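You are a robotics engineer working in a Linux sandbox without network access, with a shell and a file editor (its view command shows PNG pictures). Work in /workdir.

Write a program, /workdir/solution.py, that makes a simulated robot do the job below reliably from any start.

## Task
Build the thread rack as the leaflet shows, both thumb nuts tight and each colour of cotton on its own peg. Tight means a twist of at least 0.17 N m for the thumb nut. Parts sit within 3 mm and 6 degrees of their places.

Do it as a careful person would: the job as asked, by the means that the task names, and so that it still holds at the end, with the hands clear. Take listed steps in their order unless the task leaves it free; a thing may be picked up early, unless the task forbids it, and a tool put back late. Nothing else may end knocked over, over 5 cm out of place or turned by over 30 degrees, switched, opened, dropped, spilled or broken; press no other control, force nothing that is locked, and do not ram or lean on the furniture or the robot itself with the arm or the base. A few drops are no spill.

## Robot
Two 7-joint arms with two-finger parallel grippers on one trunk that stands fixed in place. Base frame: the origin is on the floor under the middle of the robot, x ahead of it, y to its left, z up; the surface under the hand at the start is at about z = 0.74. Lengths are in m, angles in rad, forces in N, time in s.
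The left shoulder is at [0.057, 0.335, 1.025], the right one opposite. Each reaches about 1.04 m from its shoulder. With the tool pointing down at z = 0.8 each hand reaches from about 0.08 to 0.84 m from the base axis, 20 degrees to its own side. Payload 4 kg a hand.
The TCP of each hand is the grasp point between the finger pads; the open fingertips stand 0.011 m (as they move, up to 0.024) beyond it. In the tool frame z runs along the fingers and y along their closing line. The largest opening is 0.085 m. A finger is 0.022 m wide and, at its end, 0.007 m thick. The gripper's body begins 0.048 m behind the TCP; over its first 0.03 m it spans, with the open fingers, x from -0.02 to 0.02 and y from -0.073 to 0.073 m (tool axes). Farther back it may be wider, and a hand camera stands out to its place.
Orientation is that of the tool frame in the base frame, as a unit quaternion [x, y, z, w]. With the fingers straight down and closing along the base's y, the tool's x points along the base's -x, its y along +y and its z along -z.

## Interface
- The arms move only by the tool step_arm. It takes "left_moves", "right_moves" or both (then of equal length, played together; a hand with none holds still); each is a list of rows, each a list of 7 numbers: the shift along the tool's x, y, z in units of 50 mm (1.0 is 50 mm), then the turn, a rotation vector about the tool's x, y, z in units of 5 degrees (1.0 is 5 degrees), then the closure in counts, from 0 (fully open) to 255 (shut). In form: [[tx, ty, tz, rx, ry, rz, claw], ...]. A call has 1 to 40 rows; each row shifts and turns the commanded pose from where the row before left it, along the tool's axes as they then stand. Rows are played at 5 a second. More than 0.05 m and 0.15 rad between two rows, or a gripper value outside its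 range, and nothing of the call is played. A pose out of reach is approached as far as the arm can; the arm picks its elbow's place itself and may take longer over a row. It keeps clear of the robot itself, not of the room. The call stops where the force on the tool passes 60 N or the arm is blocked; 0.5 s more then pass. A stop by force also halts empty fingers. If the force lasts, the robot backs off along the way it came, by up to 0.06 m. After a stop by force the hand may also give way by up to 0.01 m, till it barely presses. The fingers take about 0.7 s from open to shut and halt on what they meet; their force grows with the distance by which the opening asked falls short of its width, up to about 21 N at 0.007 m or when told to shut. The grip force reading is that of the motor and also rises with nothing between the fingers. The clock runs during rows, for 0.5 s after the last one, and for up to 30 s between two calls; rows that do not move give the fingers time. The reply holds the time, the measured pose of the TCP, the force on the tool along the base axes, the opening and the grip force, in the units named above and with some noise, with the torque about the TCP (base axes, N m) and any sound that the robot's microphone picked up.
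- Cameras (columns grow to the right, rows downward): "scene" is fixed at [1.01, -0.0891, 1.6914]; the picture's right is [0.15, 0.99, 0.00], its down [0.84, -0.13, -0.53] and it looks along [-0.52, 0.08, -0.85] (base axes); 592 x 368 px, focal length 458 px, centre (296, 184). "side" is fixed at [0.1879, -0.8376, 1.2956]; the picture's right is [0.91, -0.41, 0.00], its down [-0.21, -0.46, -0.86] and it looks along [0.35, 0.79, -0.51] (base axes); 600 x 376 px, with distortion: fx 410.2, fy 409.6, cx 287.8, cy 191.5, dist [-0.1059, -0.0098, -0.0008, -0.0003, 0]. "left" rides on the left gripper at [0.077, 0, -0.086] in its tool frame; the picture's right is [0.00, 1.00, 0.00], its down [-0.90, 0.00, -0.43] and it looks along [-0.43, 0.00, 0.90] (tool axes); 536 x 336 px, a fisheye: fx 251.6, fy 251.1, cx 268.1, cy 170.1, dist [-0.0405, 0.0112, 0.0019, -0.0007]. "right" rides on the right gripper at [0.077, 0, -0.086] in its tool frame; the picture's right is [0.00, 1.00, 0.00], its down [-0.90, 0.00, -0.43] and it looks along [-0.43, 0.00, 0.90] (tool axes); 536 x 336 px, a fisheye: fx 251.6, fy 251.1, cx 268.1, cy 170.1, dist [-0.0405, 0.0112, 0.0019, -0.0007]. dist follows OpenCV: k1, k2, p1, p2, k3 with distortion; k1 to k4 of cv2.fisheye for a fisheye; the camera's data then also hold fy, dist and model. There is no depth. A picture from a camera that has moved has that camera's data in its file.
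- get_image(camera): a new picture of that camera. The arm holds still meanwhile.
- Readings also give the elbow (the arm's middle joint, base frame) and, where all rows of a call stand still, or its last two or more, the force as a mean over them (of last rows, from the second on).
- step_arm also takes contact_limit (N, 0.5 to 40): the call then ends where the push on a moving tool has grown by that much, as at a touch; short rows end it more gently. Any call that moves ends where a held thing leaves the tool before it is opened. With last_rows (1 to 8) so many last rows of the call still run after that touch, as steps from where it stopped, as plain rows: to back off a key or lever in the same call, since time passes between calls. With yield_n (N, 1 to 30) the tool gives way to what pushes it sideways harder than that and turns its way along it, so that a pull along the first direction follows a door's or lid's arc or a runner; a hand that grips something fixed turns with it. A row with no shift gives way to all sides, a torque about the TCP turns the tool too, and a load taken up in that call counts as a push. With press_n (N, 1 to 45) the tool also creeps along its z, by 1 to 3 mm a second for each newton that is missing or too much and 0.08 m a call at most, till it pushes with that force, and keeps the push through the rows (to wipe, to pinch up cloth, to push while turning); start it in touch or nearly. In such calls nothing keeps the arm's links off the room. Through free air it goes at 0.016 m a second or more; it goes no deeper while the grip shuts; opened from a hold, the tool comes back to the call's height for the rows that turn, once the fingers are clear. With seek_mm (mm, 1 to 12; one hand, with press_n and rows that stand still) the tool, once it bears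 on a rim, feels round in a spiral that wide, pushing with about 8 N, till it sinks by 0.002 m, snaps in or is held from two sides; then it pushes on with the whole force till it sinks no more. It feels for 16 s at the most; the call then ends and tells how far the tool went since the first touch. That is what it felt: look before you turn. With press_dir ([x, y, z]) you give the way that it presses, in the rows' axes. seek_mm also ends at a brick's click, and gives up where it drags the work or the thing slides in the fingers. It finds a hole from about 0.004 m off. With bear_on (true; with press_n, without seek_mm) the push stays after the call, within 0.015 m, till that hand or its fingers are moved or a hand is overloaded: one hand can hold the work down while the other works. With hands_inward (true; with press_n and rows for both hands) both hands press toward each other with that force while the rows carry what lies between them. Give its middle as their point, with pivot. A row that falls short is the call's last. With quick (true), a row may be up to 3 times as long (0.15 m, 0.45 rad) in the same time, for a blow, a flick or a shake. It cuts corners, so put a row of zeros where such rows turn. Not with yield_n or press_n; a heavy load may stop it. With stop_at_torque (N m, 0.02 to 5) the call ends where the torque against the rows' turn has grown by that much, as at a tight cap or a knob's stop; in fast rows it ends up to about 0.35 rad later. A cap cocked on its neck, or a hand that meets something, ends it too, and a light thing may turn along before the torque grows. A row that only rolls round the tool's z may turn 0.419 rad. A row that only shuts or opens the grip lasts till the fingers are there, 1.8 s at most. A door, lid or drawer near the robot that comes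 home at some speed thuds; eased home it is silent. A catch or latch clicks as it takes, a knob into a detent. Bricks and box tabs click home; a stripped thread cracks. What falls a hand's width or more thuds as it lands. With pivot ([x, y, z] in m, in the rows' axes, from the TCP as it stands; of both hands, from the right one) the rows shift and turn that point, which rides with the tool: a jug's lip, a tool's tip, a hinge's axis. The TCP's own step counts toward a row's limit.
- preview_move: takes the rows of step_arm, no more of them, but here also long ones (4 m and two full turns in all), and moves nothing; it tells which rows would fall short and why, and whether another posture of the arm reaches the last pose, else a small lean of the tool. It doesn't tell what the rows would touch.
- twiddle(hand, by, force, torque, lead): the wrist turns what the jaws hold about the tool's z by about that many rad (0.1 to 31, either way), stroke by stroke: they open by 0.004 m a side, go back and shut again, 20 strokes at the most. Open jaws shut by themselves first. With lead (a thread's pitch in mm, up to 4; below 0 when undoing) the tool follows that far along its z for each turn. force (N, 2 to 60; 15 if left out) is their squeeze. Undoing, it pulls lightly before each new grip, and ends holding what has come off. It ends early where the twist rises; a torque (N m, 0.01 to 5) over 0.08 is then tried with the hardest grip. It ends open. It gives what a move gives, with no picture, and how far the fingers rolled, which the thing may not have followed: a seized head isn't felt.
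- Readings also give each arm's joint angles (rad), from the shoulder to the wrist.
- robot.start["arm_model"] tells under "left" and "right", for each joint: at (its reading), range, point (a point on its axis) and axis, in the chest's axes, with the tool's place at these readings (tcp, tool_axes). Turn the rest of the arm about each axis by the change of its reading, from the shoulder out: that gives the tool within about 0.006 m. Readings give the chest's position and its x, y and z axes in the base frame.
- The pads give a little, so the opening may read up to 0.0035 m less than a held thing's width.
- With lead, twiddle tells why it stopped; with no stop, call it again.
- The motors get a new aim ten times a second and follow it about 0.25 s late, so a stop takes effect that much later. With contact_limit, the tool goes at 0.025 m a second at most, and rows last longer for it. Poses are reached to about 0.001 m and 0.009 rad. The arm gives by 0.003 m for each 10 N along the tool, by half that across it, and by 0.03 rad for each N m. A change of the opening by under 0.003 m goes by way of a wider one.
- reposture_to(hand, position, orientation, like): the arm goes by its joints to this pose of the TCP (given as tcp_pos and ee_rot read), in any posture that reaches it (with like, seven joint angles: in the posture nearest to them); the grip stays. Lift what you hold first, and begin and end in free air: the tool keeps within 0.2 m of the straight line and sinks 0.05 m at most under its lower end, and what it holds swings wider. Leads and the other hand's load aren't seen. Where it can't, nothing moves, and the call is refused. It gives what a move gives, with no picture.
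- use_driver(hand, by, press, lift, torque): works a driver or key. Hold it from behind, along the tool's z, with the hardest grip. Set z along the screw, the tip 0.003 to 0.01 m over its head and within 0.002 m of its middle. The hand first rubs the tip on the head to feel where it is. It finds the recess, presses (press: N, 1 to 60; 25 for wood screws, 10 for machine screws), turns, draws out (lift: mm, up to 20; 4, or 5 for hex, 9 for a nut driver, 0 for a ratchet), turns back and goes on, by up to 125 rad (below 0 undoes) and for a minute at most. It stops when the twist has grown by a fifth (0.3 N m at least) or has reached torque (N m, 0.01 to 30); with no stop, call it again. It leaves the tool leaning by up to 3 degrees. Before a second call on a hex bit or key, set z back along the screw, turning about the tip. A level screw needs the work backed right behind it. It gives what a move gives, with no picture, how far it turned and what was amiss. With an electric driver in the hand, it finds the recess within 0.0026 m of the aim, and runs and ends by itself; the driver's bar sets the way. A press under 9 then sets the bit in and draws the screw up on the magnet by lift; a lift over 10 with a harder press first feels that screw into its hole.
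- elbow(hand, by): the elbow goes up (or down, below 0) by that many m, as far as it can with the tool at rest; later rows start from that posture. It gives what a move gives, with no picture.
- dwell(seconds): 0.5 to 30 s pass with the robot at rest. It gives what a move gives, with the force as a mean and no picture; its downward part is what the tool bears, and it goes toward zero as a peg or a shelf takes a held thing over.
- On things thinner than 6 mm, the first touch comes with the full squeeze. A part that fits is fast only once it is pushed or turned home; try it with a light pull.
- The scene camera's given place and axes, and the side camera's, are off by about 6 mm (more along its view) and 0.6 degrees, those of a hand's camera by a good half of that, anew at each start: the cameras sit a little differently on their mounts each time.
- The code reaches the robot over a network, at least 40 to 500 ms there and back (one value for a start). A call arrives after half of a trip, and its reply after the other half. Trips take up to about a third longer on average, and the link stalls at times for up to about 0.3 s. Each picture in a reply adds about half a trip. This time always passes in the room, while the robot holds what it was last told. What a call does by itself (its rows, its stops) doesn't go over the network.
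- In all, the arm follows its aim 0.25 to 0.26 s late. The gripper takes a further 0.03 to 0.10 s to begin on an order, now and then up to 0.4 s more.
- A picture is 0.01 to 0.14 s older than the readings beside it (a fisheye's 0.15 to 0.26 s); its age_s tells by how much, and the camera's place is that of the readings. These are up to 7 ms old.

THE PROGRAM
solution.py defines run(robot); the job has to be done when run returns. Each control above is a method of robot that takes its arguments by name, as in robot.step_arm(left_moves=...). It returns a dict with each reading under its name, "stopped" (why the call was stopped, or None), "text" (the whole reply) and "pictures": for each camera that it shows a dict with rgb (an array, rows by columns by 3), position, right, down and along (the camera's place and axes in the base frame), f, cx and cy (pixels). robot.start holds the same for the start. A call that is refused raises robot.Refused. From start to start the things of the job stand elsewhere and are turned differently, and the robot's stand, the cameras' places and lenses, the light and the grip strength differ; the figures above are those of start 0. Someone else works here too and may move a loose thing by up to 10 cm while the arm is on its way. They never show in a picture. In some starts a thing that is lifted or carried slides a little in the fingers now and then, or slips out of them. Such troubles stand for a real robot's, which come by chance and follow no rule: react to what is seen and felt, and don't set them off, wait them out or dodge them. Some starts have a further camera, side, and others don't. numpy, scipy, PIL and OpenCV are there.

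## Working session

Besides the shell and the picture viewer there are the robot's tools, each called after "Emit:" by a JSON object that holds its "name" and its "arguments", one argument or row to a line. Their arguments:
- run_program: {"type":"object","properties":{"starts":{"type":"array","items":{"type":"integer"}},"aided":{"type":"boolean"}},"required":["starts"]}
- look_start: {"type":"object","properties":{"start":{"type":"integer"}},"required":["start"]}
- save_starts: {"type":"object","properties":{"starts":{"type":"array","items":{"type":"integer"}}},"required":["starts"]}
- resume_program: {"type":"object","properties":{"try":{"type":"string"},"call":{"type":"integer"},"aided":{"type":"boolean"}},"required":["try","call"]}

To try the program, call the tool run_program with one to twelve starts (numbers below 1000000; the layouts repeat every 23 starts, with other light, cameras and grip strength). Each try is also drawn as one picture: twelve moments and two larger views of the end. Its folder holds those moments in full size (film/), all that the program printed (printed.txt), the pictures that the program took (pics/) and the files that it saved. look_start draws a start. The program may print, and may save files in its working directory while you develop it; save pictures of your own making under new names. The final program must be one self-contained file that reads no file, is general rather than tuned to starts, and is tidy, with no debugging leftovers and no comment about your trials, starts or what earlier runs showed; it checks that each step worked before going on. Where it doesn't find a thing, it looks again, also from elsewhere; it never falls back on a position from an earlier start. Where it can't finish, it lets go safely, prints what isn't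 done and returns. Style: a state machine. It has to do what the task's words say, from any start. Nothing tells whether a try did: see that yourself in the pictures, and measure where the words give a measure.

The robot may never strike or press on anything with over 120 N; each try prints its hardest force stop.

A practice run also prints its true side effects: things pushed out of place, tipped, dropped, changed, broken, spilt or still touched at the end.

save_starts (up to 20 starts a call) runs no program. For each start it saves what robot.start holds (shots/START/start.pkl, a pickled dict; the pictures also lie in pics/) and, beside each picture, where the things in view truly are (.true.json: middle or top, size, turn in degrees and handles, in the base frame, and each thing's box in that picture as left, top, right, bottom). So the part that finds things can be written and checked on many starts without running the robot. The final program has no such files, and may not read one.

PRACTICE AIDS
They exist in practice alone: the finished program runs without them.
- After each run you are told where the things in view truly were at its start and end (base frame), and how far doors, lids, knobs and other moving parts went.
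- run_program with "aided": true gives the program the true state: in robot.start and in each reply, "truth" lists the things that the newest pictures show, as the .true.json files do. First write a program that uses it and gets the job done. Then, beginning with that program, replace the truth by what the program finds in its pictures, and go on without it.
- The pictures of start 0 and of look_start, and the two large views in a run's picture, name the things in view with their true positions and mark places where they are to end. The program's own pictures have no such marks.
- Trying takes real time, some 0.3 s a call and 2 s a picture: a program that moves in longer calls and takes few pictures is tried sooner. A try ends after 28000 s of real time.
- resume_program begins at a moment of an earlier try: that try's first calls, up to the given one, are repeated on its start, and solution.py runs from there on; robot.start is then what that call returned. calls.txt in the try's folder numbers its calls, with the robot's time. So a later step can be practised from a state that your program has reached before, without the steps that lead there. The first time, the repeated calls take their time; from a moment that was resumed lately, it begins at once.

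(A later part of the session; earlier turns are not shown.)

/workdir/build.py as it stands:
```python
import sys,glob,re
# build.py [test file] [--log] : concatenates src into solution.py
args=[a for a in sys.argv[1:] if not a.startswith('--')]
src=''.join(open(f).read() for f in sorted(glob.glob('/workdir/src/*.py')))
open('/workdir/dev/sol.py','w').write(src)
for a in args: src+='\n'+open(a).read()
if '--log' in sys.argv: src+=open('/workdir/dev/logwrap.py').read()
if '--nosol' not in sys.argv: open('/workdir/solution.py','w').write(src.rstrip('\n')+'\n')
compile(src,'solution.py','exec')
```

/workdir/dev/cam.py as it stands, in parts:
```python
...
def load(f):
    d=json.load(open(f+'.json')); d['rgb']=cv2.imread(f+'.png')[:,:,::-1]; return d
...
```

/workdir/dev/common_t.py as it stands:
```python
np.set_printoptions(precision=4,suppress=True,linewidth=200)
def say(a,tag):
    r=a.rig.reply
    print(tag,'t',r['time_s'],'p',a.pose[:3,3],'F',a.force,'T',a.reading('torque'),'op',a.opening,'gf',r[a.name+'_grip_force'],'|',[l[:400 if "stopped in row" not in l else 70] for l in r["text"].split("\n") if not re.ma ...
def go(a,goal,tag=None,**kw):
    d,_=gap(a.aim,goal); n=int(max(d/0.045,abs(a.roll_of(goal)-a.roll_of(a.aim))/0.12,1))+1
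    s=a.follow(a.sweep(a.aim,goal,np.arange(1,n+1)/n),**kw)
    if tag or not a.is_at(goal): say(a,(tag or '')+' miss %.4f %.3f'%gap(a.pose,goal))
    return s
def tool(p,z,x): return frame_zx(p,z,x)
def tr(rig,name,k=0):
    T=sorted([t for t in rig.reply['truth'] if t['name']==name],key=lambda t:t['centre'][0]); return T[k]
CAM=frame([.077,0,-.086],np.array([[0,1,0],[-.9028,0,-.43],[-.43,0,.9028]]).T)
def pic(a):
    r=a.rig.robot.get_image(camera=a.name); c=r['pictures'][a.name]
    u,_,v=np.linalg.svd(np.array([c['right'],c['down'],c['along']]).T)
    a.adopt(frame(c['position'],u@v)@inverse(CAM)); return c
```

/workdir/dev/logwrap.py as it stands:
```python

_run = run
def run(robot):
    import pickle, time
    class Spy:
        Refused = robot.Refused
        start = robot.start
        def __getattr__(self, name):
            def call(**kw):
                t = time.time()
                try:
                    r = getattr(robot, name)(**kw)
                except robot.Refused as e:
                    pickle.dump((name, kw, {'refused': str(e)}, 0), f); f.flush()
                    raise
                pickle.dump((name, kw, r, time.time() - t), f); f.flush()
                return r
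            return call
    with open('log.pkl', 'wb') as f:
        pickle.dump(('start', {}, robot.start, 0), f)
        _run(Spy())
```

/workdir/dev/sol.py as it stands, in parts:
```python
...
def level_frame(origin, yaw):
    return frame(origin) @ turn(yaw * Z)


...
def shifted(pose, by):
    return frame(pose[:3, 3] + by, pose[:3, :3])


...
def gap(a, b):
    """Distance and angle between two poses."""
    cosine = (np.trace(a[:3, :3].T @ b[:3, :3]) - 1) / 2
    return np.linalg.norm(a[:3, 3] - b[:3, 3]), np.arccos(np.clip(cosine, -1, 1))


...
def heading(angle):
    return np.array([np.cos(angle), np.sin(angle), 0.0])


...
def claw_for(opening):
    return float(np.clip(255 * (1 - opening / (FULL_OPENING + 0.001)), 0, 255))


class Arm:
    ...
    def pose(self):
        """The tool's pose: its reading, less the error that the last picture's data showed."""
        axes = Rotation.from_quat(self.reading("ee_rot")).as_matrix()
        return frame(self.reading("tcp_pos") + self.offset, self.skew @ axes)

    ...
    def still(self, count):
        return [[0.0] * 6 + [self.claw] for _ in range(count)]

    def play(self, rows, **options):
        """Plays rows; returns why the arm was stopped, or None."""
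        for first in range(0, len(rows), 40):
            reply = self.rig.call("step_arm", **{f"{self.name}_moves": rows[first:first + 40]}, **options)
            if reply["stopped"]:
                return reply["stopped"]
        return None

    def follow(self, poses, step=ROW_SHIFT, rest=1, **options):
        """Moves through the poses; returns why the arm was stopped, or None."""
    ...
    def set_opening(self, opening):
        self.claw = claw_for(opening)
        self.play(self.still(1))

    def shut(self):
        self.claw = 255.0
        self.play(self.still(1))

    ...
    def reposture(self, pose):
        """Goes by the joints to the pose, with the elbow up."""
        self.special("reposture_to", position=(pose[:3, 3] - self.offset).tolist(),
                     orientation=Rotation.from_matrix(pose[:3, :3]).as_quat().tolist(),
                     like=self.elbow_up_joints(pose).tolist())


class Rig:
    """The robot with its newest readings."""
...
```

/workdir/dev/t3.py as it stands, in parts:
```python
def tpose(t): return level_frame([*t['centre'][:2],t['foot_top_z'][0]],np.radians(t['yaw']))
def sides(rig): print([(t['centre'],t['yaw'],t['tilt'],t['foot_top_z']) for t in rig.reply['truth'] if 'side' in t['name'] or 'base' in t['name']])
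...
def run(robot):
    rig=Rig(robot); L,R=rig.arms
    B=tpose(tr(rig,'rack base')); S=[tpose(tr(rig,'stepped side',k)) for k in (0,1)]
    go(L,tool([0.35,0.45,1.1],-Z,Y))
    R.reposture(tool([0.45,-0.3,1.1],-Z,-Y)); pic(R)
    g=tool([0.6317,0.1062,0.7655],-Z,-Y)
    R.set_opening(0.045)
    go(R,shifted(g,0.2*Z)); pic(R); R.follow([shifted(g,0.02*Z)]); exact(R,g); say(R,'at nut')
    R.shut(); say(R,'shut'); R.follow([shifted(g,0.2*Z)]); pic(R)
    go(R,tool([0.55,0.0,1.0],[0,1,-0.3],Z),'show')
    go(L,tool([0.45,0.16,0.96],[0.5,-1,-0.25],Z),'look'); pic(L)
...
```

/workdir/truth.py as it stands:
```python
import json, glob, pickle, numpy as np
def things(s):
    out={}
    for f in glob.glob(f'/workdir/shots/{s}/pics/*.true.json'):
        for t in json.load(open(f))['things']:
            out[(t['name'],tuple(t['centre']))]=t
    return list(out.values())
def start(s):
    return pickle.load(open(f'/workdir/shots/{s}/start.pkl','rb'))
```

View /workdir/v/a.png

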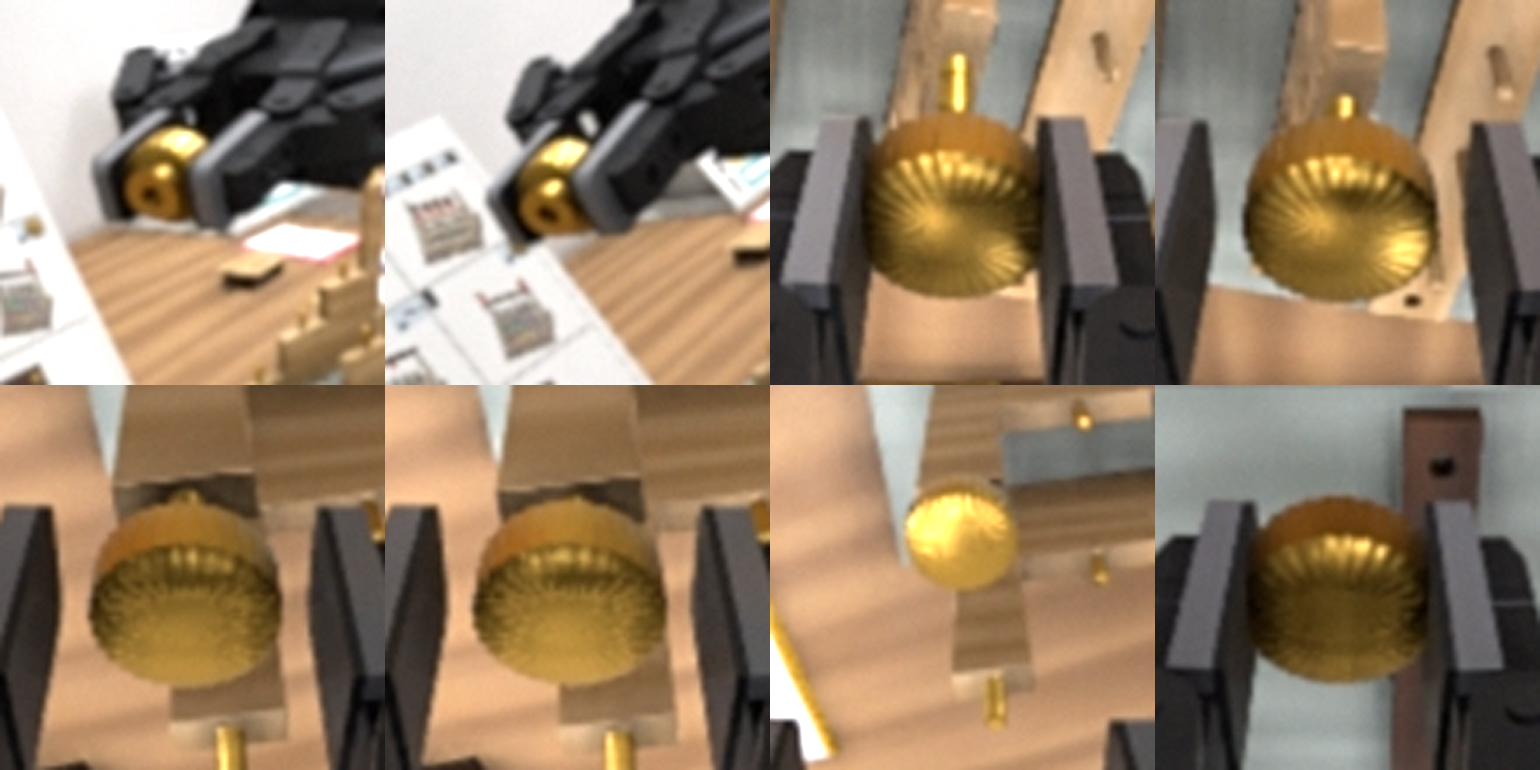

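```bash
cd /workdir
cut -c1-120 runs/010_start0/calls.txt | sed -n 22,36p
cat > dev/t4.py <<'E'
def tpose(t): return level_frame([*t['centre'][:2],t['foot_top_z'][0]],np.radians(t['yaw']))
def sides(rig): print([(t['centre'],t['yaw'],t['tilt'],t['foot_top_z']) for t in rig.reply['truth'] if 'side' in t['name'] or 'base' in t['name']])
def exact(a,g,n=3):
    for i in range(n):
        a.follow([g],rest=2)
        if gap(a.pose,g)[0]<0.0005: break
def run(robot):
    rig=Rig(robot); L,R=rig.arms
    R.claw=255; pic(R); say(R,'resumed')
    c=R.pose[:3,3]-0.0135*Z
    R.set_opening(0.04); R.follow([shifted(R.aim,0.03*Z)])
    def at(phi,dz=0,p=0.8):
        z=np.sin(p)*heading(phi)-np.cos(p)*Z
        return tool(c+dz*Z-0.011*z+0.004*Z,z,Z)
    a0,a1=0.5,-1.0
    go(R,at(a0,0.03),'tilted'); exact(R,at(a0)); pic(R); say(R,'ready')
    for k in range(12):
        dz=-k*0.00024
        R.claw=claw_for(0.022 if k<6 else 0.0); R.play(R.still(3))
        R.follow([at(a,dz) for a in np.linspace(a0,a1,13)[1:]],rest=0,stop_at_torque=0.15); say(R,'stroke'); sides(rig)
        R.claw=claw_for(0.036); R.play(R.still(2))
        R.follow([at(a,dz) for a in np.linspace(a1,a0,13)[1:]],rest=0)
        if k in (5,11): exact(R,at(a0)); pic(R)
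    R.follow([shifted(R.aim,0.05*Z)])
    S=tpose(tr(rig,'stepped side',1))
    L.reposture(tool([0.45,0.25,1.05],-Z,Y))
    go(R,tool([0.45,-0.45,1.1],-Z,-Y))
    p=0.0
    g=S@tool([0,-0.072,0.036],[0,np.sin(p),-np.cos(p)],-Y)
    R.set_opening(0.035)
    go(R,shifted(g,0.2*Z),'over'); R.follow([shifted(g,0.03*Z)]); exact(R,g); sides(rig)
    R.shut(); say(R,'shut'); sides(rig)
    R.follow([shifted(g,0.03*Z)],step=0.005); say(R,'lift'); sides(rig)
    for i in range(3):
        R.play(R.still(10)); sides(rig)
    R.follow([shifted(g,0.1*Z)]); sides(rig); R.follow([shifted(g,0.03*Z)]); sides(rig); pic(R)
E
python3 build.py dev/common_t.py dev/t4.py --log
```

```text
22 76.6 s step_arm
23 78.2 s step_arm
24 79.7 s step_arm
25 80.2 s get_image
26 82.4 s step_arm
27 84.7 s step_arm
28 117.0 s twiddle
29 117.5 s get_image
30 179.3 s twiddle
31 179.8 s get_image
32 251.1 s twiddle
33 251.6 s get_image
34 253.1 s step_arm
35 254.9 s step_arm
36 255.3 s get_image
```

```bash
cd /workdir && python3 - <<'E'
s=open('dev/logwrap.py').read()
s=s.replace("    class Spy:","    if 'arm_model' not in robot.start:\n        print('no arm model'); robot.start['arm_model'] = pickle.load(open('/workdir/shots/0/start.pkl','rb'))['arm_model']\n    class Spy:")
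open('dev/logwrap.py','w').write(s)
E
python3 build.py dev/common_t.py dev/t4.py --log
```

```text
(no output)
```

Emit:
{"name": "resume_program", "arguments": {
  "try": "010_start0",
  "call": 27,
  "aided": true
}}

```text
start 0: the program ran to its end; ended at 299 s after 80 calls; force stops 0; side effects: tr side1 is still touched; picture: runs/011_start0/film.png
truly, at the start (base frame, m): rack base middle [0.608, -0.041, 0.753], turned 2.0 degrees; red cotton reel middle [0.36, 0.251, 0.76], turned 168.0 degrees; orange cotton reel middle [0.368, 0.342, 0.76], turned -61.0 degrees; yellow cotton reel middle [0.396, 0.031, 0.76], turned 21.0 degrees; pink cotton reel middle [0.726, 0.242, 0.76], turned 141.0 degrees; green cotton reel middle [0.455, 0.033, 0.76], turned -75.0 degrees; teal cotton reel middle [0.466, 0.216, 0.776], turned -62.0 degrees; blue cotton reel middle [0.55, 0.256, 0.776], turned -29.0 degrees; purple cotton reel middle [0.371, -0.044, 0.76], turned -147.0 degrees; white cotton reel middle [0.541, 0.114, 0.76], turned 15.0 degrees; grey cotton reel middle [0.405, 0.391, 0.76], turned 1.0 degrees; brown cotton reel middle [0.734, 0.336, 0.753], turned 84.0 degrees; black cotton reel middle [0.57, 0.403, 0.76], turned 166.0 degrees; dark tie bar middle [0.6, 0.255, 0.761], turned -90.0 degrees; stepped side middle [0.612, -0.353, 0.836], turned 167.0 degrees; stepped side middle [0.667, -0.365, 0.836], turned 167.0 degrees
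truly, at the end (base frame, m): rack base middle [0.608, -0.041, 0.753], turned 2.0 degrees; red cotton reel middle [0.36, 0.251, 0.76], turned 168.0 degrees; orange cotton reel middle [0.368, 0.342, 0.76], turned -61.0 degrees; yellow cotton reel middle [0.396, 0.031, 0.76], turned 21.0 degrees; pink cotton reel middle [0.726, 0.242, 0.76], turned 141.0 degrees; green cotton reel middle [0.455, 0.033, 0.76], turned -75.0 degrees; teal cotton reel middle [0.466, 0.216, 0.776], turned -62.0 degrees; blue cotton reel middle [0.55, 0.256, 0.776], turned -29.0 degrees; purple cotton reel middle [0.371, -0.044, 0.76], turned -147.0 degrees; white cotton reel middle [0.541, 0.114, 0.76], turned 15.0 degrees; grey cotton reel middle [0.405, 0.391, 0.76], turned 1.0 degrees; brown cotton reel middle [0.734, 0.336, 0.753], turned 84.0 degrees; black cotton reel middle [0.57, 0.403, 0.76], turned 166.0 degrees; dark tie bar middle [0.6, 0.255, 0.761], turned -90.0 degrees; stepped side middle [0.612, -0.352, 0.836], turned 167.0 degrees; stepped side middle [0.669, -0.364, 0.867], turned 167.0 degrees
.4 | []
[([0.608, -0.041, 0.753], 2.0, 0, [0.74, 0.766]), ([0.612, -0.353, 0.837], 167.0, 0, [0.746, 0.928]), ([0.667, -0.365, 0.836], 167.0, 0, [0.746, 0.927])]
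stroke t 222.8 p [ 0.5893 -0.4224  0.9417] F [-0.2  1.3  0.9] T [0.04 0.08 0.02] op 0.0242 gf 21.3 | []
[([0.608, -0.041, 0.753], 2.0, 0, [0.74, 0.766]), ([0.612, -0.353, 0.837], 167.0, 0, [0.746, 0.928]), ([0.667, -0.365, 0.836], 167.0, 0, [0.746, 0.927])]
stroke t 234.8 p [ 0.5892 -0.4223  0.9417] F [-0.1  0.6  0.3] T [0.01 0.   0.06] op 0.0244 gf 20.7 | []
[([0.608, -0.041, 0.753], 2.0, 0, [0.74, 0.766]), ([0.612, -0.353, 0.837], 167.0, 0, [0.746, 0.927]), ([0.667, -0.365, 0.836], 167.0, 0, [0.746, 0.927])]
stroke t 245.9 p [ 0.5892 -0.4217  0.9408] F [0.4 0.7 0.2] T [0.01 0.04 0.01] op 0.0247 gf 21.1 | []
[([0.608, -0.041, 0.753], 2.0, 0, [0.74, 0.766]), ([0.612, -0.352, 0.837], 167.0, 0, [0.746, 0.927]), ([0.667, -0.365, 0.836], 167.0, 0, [0.746, 0.927])]
over miss 0.0019 0.008 t 275.8 p [ 0.6819 -0.2939  0.981 ] F [-0.4 -0.1 -0.4] T [-0.02  0.    0.  ] op 0.0345 gf 0.1 | []
[([0.608, -0.041, 0.753], 2.0, 0, [0.74, 0.766]), ([0.612, -0.352, 0.836], 167.0, 0, [0.746, 0.927]), ([0.667, -0.365, 0.836], 167.0, 0, [0.746, 0.927])]
shut t 284.0 p [ 0.6836 -0.2957  0.7832] F [ 0.13 -0.15  0.22] T [ 0.02  0.02 -0.01] op 0.0099 gf 20.8 | []
[([0.608, -0.041, 0.753], 2.0, 0, [0.74, 0.766]), ([0.612, -0.352, 0.836], 167.0, 0, [0.746, 0.927]), ([0.668, -0.366, 0.836], 167.0, 0, [0.746, 0.927])]
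lift t 286.3 p [ 0.6835 -0.2955  0.8136] F [-0.4 -0.2 -1.3] T [ 0.1  -0.03  0.  ] op 0.0099 gf 20.9 | []
[([0.608, -0.041, 0.753], 2.0, 0, [0.74, 0.766]), ([0.612, -0.352, 0.836], 167.0, 0, [0.746, 0.927]), ([0.667, -0.365, 0.867], 167.0, 0, [0.776, 0.957])]
[([0.608, -0.041, 0.753], 2.0, 0, [0.74, 0.766]), ([0.612, -0.352, 0.836], 167.0, 0, [0.746, 0.927]), ([0.667, -0.366, 0.867], 167.0, 0, [0.776, 0.957])]
[([0.608, -0.041, 0.753], 2.0, 0, [0.74, 0.766]), ([0.612, -0.352, 0.836], 167.0, 0, [0.746, 0.927]), ([0.667, -0.366, 0.866], 167.0, 0, [0.776, 0.957])]
[([0.608, -0.041, 0.753], 2.0, 0, [0.74, 0.766]), ([0.612, -0.352, 0.836], 167.0, 0, [0.746, 0.927]), ([0.667, -0.366, 0.866], 167.0, 0, [0.776, 0.957])]
[([0.608, -0.041, 0.753], 2.0, 0, [0.74, 0.766]), ([0.612, -0.352, 0.836], 167.0, 0, [0.746, 0.927]), ([0.668, -0.366, 0.938], 167.0, 0, [0.847, 1.028])]
[([0.608, -0.041, 0.753], 2.0, 0, [0.74, 0.766]), ([0.612, -0.352, 0.836], 167.0, 0, [0.746, 0.927]), ([0.669, -0.364, 0.867], 167.0, 0, [0.776, 0.958])]
```

```bash
cd /workdir && grep -v '^\[' runs/011_start0/printed.txt | cut -c1-200 | head -18; python3 - <<'E'
import cv2,numpy as np,glob
fs=[f for f in sorted(glob.glob('/workdir/runs/011_start0/pics/*_right.png'))][-5:-1]; print(fs)
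ims=[cv2.resize(cv2.imread(f)[130:300,190:350],None,fx=2.5,fy=2.5,interpolation=cv2.INTER_CUBIC) for f in fs]
cv2.imwrite('/workdir/v/a.png',np.clip(np.hstack(ims)*1.5,0,255).astype(np.uint8))
E
```

```text
resumed t 84.7 p [ 0.5953 -0.4296  0.9457] F [-0.14 -0.15  4.78] T [0.03 0.11 0.01] op 0.0246 gf 21.0 | []
tilted miss 0.0017 0.010 t 94.0 p [ 0.5879 -0.4342  0.9725] F [-0.6  0.4 -0.4] T [-0.01 -0.02 -0.01] op 0.04 gf 0.1 | []
ready t 98.6 p [ 0.5874 -0.4338  0.9421] F [ 0.38 -0.13  0.12] T [-0.01  0.02 -0.01] op 0.04 gf 0.0 | []
stroke t 106.8 p [ 0.5912 -0.4224  0.9431] F [-0.5  0.7 -0.8] T [0.   0.03 0.  ] op 0.0247 gf 6.0 | []
stroke t 120.4 p [ 0.5903 -0.4224  0.9435] F [ 0.  -0.7 -0.7] T [ 0.02  0.01 -0.02] op 0.0248 gf 8.5 | []
stroke t 133.1 p [ 0.5884 -0.4227  0.9432] F [0.1 0.  1.3] T [ 0.04  0.02 -0.01] op 0.024 gf 4.6 | []
stroke t 146.1 p [ 0.5898 -0.4222  0.9426] F [-0.5 -2.  -0.1] T [ 0.02 -0.01  0.04] op 0.0243 gf 5.4 | []
stroke t 158.5 p [ 0.5885 -0.4211  0.9432] F [-0.4 -0.5  0.1] T [-0.03  0.03 -0.04] op 0.0246 gf 6.0 | []
stroke t 171.2 p [ 0.5895 -0.4225  0.9425] F [-0.8 -1.3  3.1] T [0.01 0.04 0.02] op 0.0247 gf 8.0 | []
stroke t 184.4 p [ 0.5883 -0.4309  0.9435] F [ 0.1  0.3 -0.2] T [ 0.   -0.01  0.01] op 0.0247 gf 21.4 | ['stopped in row 5 (right hand): the torque grew by the amount asked; th']
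stroke t 198.8 p [ 0.5903 -0.4226  0.9423] F [-0.5 -0.6  0.1] T [ 0.01  0.1  -0.02] op 0.0246 gf 20.8 | []
stroke t 211.1 p [ 0.5888 -0.422   0.9422] F [-0.1  0.  -0.2] T [ 0.02 -0.06  0.03] op 0.0244 gf 20.4 | []
stroke t 222.8 p [ 0.5893 -0.4224  0.9417] F [-0.2  1.3  0.9] T [0.04 0.08 0.02] op 0.0242 gf 21.3 | []
stroke t 234.8 p [ 0.5892 -0.4223  0.9417] F [-0.1  0.6  0.3] T [0.01 0.   0.06] op 0.0244 gf 20.7 | []
stroke t 245.9 p [ 0.5892 -0.4217  0.9408] F [0.4 0.7 0.2] T [0.01 0.04 0.01] op 0.0247 gf 21.1 | []
over miss 0.0019 0.008 t 275.8 p [ 0.6819 -0.2939  0.981 ] F [-0.4 -0.1 -0.4] T [-0.02  0.    0.  ] op 0.0345 gf 0.1 | []
shut t 284.0 p [ 0.6836 -0.2957  0.7832] F [ 0.13 -0.15  0.22] T [ 0.02  0.02 -0.01] op 0.0099 gf 20.8 | []
lift t 286.3 p [ 0.6835 -0.2955  0.8136] F [-0.4 -0.2 -1.3] T [ 0.1  -0.03  0.  ] op 0.0099 gf 20.9 | []
['/workdir/runs/011_start0/pics/039_right.png', '/workdir/runs/011_start0/pics/048_right.png', '/workdir/runs/011_start0/pics/084_right.png', '/workdir/runs/011_start0/pics/119_right.png']
```

View /workdir/v/a.png

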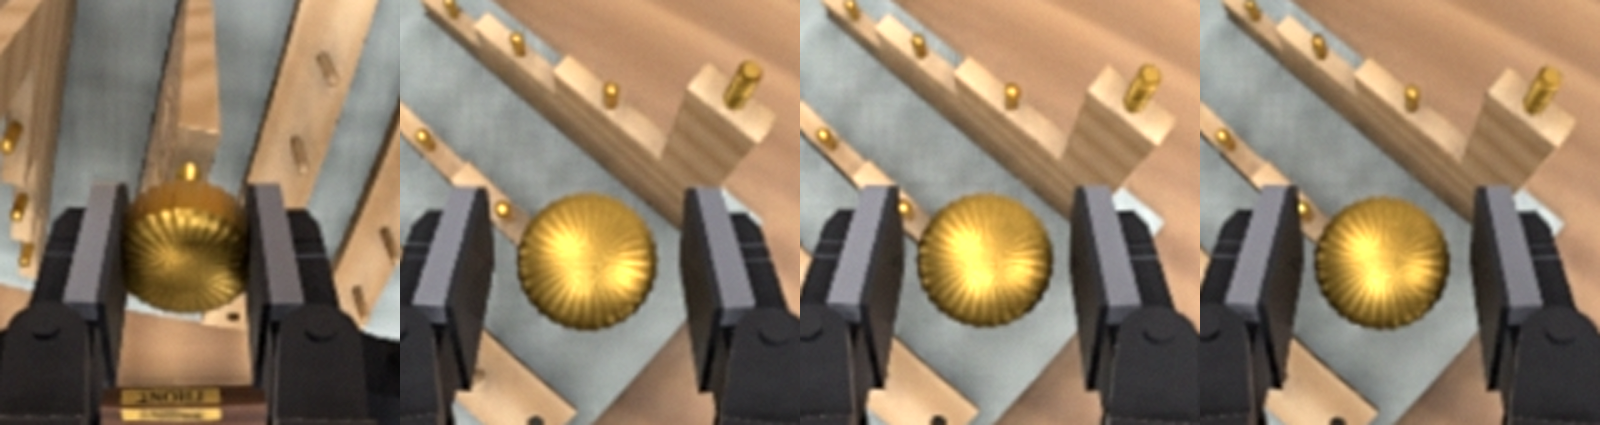

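```bash
cd /workdir
python3 - <<'E'
from truth import *
import cv2
for s in range(23):
    T=things(s); b=[t for t in T if 'base' in t['name']][0]; sd=[t for t in T if 'side' in t['name']]; r=np.array([t['centre'] for t in T if 'reel' in t['name']])
    print(s,b['centre'][:2],b['yaw'],[(t['centre'][:2],t['yaw']) for t in sd],r.min(0)[:2],r.max(0)[:2],len(r))
ims=[cv2.resize(cv2.imread(f'shots/{s}/pics/000_scene.png'),(400,250),interpolation=cv2.INTER_AREA) for s in (1,2,3,4,5,6,7,9,10,11,13,16,17,19,20,22)]
cv2.imwrite('v/m.png',np.vstack([np.hstack(ims[i:i+4]) for i in range(0,16,4)]))
E
```

```text
0 [0.608, -0.041] 2.0 [([0.612, -0.353], 167.0), ([0.667, -0.365], 167.0)] [ 0.36  -0.044] [0.734 0.403] 12
1 [0.682, 0.062] 56.0 [([0.878, -0.126], -136.0), ([0.919, -0.086], -136.0)] [0.297 0.063] [0.636 0.449] 12
2 [0.667, 0.07] -46.0 [([0.918, -0.117], -131.0), ([0.956, -0.074], -131.0)] [ 0.247 -0.091] [0.587 0.431] 12
3 [0.348, -0.452] -171.0 [([0.44, -0.751], -179.0), ([0.497, -0.75], -179.0)] [ 0.211 -0.442] [ 0.579 -0.085] 12
4 [0.701, -0.048] -48.0 [([0.948, -0.203], -132.0), ([0.986, -0.16], -132.0)] [ 0.306 -0.162] [0.728 0.329] 12
5 [0.691, 0.089] -44.0 [([0.937, -0.045], -126.0), ([0.97, 0.001], -126.0)] [0.295 0.146] [0.681 0.409] 12
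6 [0.478, -0.421] 159.0 [([0.531, -0.712], 175.0), ([0.588, -0.717], 175.0)] [ 0.261 -0.49 ] [0.574 0.015] 12
7 [0.423, -0.473] -84.0 [([0.469, -0.784], 171.0), ([0.525, -0.793], 171.0)] [ 0.214 -0.302] [ 0.603 -0.053] 12
8 [0.382, -0.424] -89.0 [([0.493, -0.738], 180.0), ([0.55, -0.739], 180.0)] [ 0.209 -0.411] [ 0.611 -0.006] 12
9 [0.659, 0.061] -48.0 [([0.934, -0.134], -145.0), ([0.981, -0.101], -145.0)] [ 0.248 -0.012] [0.751 0.489] 12
10 [0.515, -0.359] -86.0 [([0.556, -0.647], 173.0), ([0.613, -0.654], 173.0)] [ 0.31  -0.403] [0.688 0.054] 12
11 [0.605, -0.052] 49.0 [([0.911, -0.178], -144.0), ([0.957, -0.145], -144.0)] [ 0.259 -0.03 ] [0.738 0.367] 12
12 [0.476, -0.411] -93.0 [([0.526, -0.713], 173.0), ([0.582, -0.72], 173.0)] [ 0.262 -0.472] [0.631 0.006] 12
13 [0.658, -0.01] -39.0 [([0.91, -0.181], -138.0), ([0.953, -0.143], -138.0)] [ 0.231 -0.174] [0.739 0.344] 12
14 [0.653, 0.133] -43.0 [([0.94, -0.032], -132.0), ([0.978, 0.01], -132.0)] [ 0.276 -0.015] [0.738 0.501] 12
15 [0.654, 0.05] -46.0 [([0.91, -0.124], -137.0), ([0.952, -0.086], -137.0)] [0.269 0.016] [0.762 0.422] 12
16 [0.708, 0.117] -41.0 [([0.973, -0.081], -141.0), ([1.018, -0.045], -141.0)] [ 0.298 -0.023] [0.559 0.411] 12
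17 [0.411, -0.383] -88.0 [([0.469, -0.707], 164.0), ([0.524, -0.723], 164.0)] [ 0.2   -0.272] [0.582 0.047] 12
18 [0.455, -0.42] -90.0 [([0.513, -0.688], -178.0), ([0.57, -0.686], -178.0)] [ 0.272 -0.445] [ 0.622 -0.005] 12
19 [0.46, -0.43] -91.0 [([0.521, -0.747], -175.0), ([0.578, -0.742], -175.0)] [ 0.277 -0.37 ] [0.628 0.004] 12
20 [0.664, 0.13] -44.0 [([0.931, -0.067], -139.0), ([0.974, -0.029], -139.0)] [0.238 0.013] [0.785 0.46 ] 12
21 [0.466, -0.433] -88.0 [([0.53, -0.762], 178.0), ([0.587, -0.765], 178.0)] [ 0.258 -0.422] [ 0.626 -0.004] 12
22 [0.689, 0.025] -45.0 [([0.937, -0.143], -130.0), ([0.974, -0.099], -130.0)] [ 0.277 -0.11 ] [0.666 0.351] 12
```

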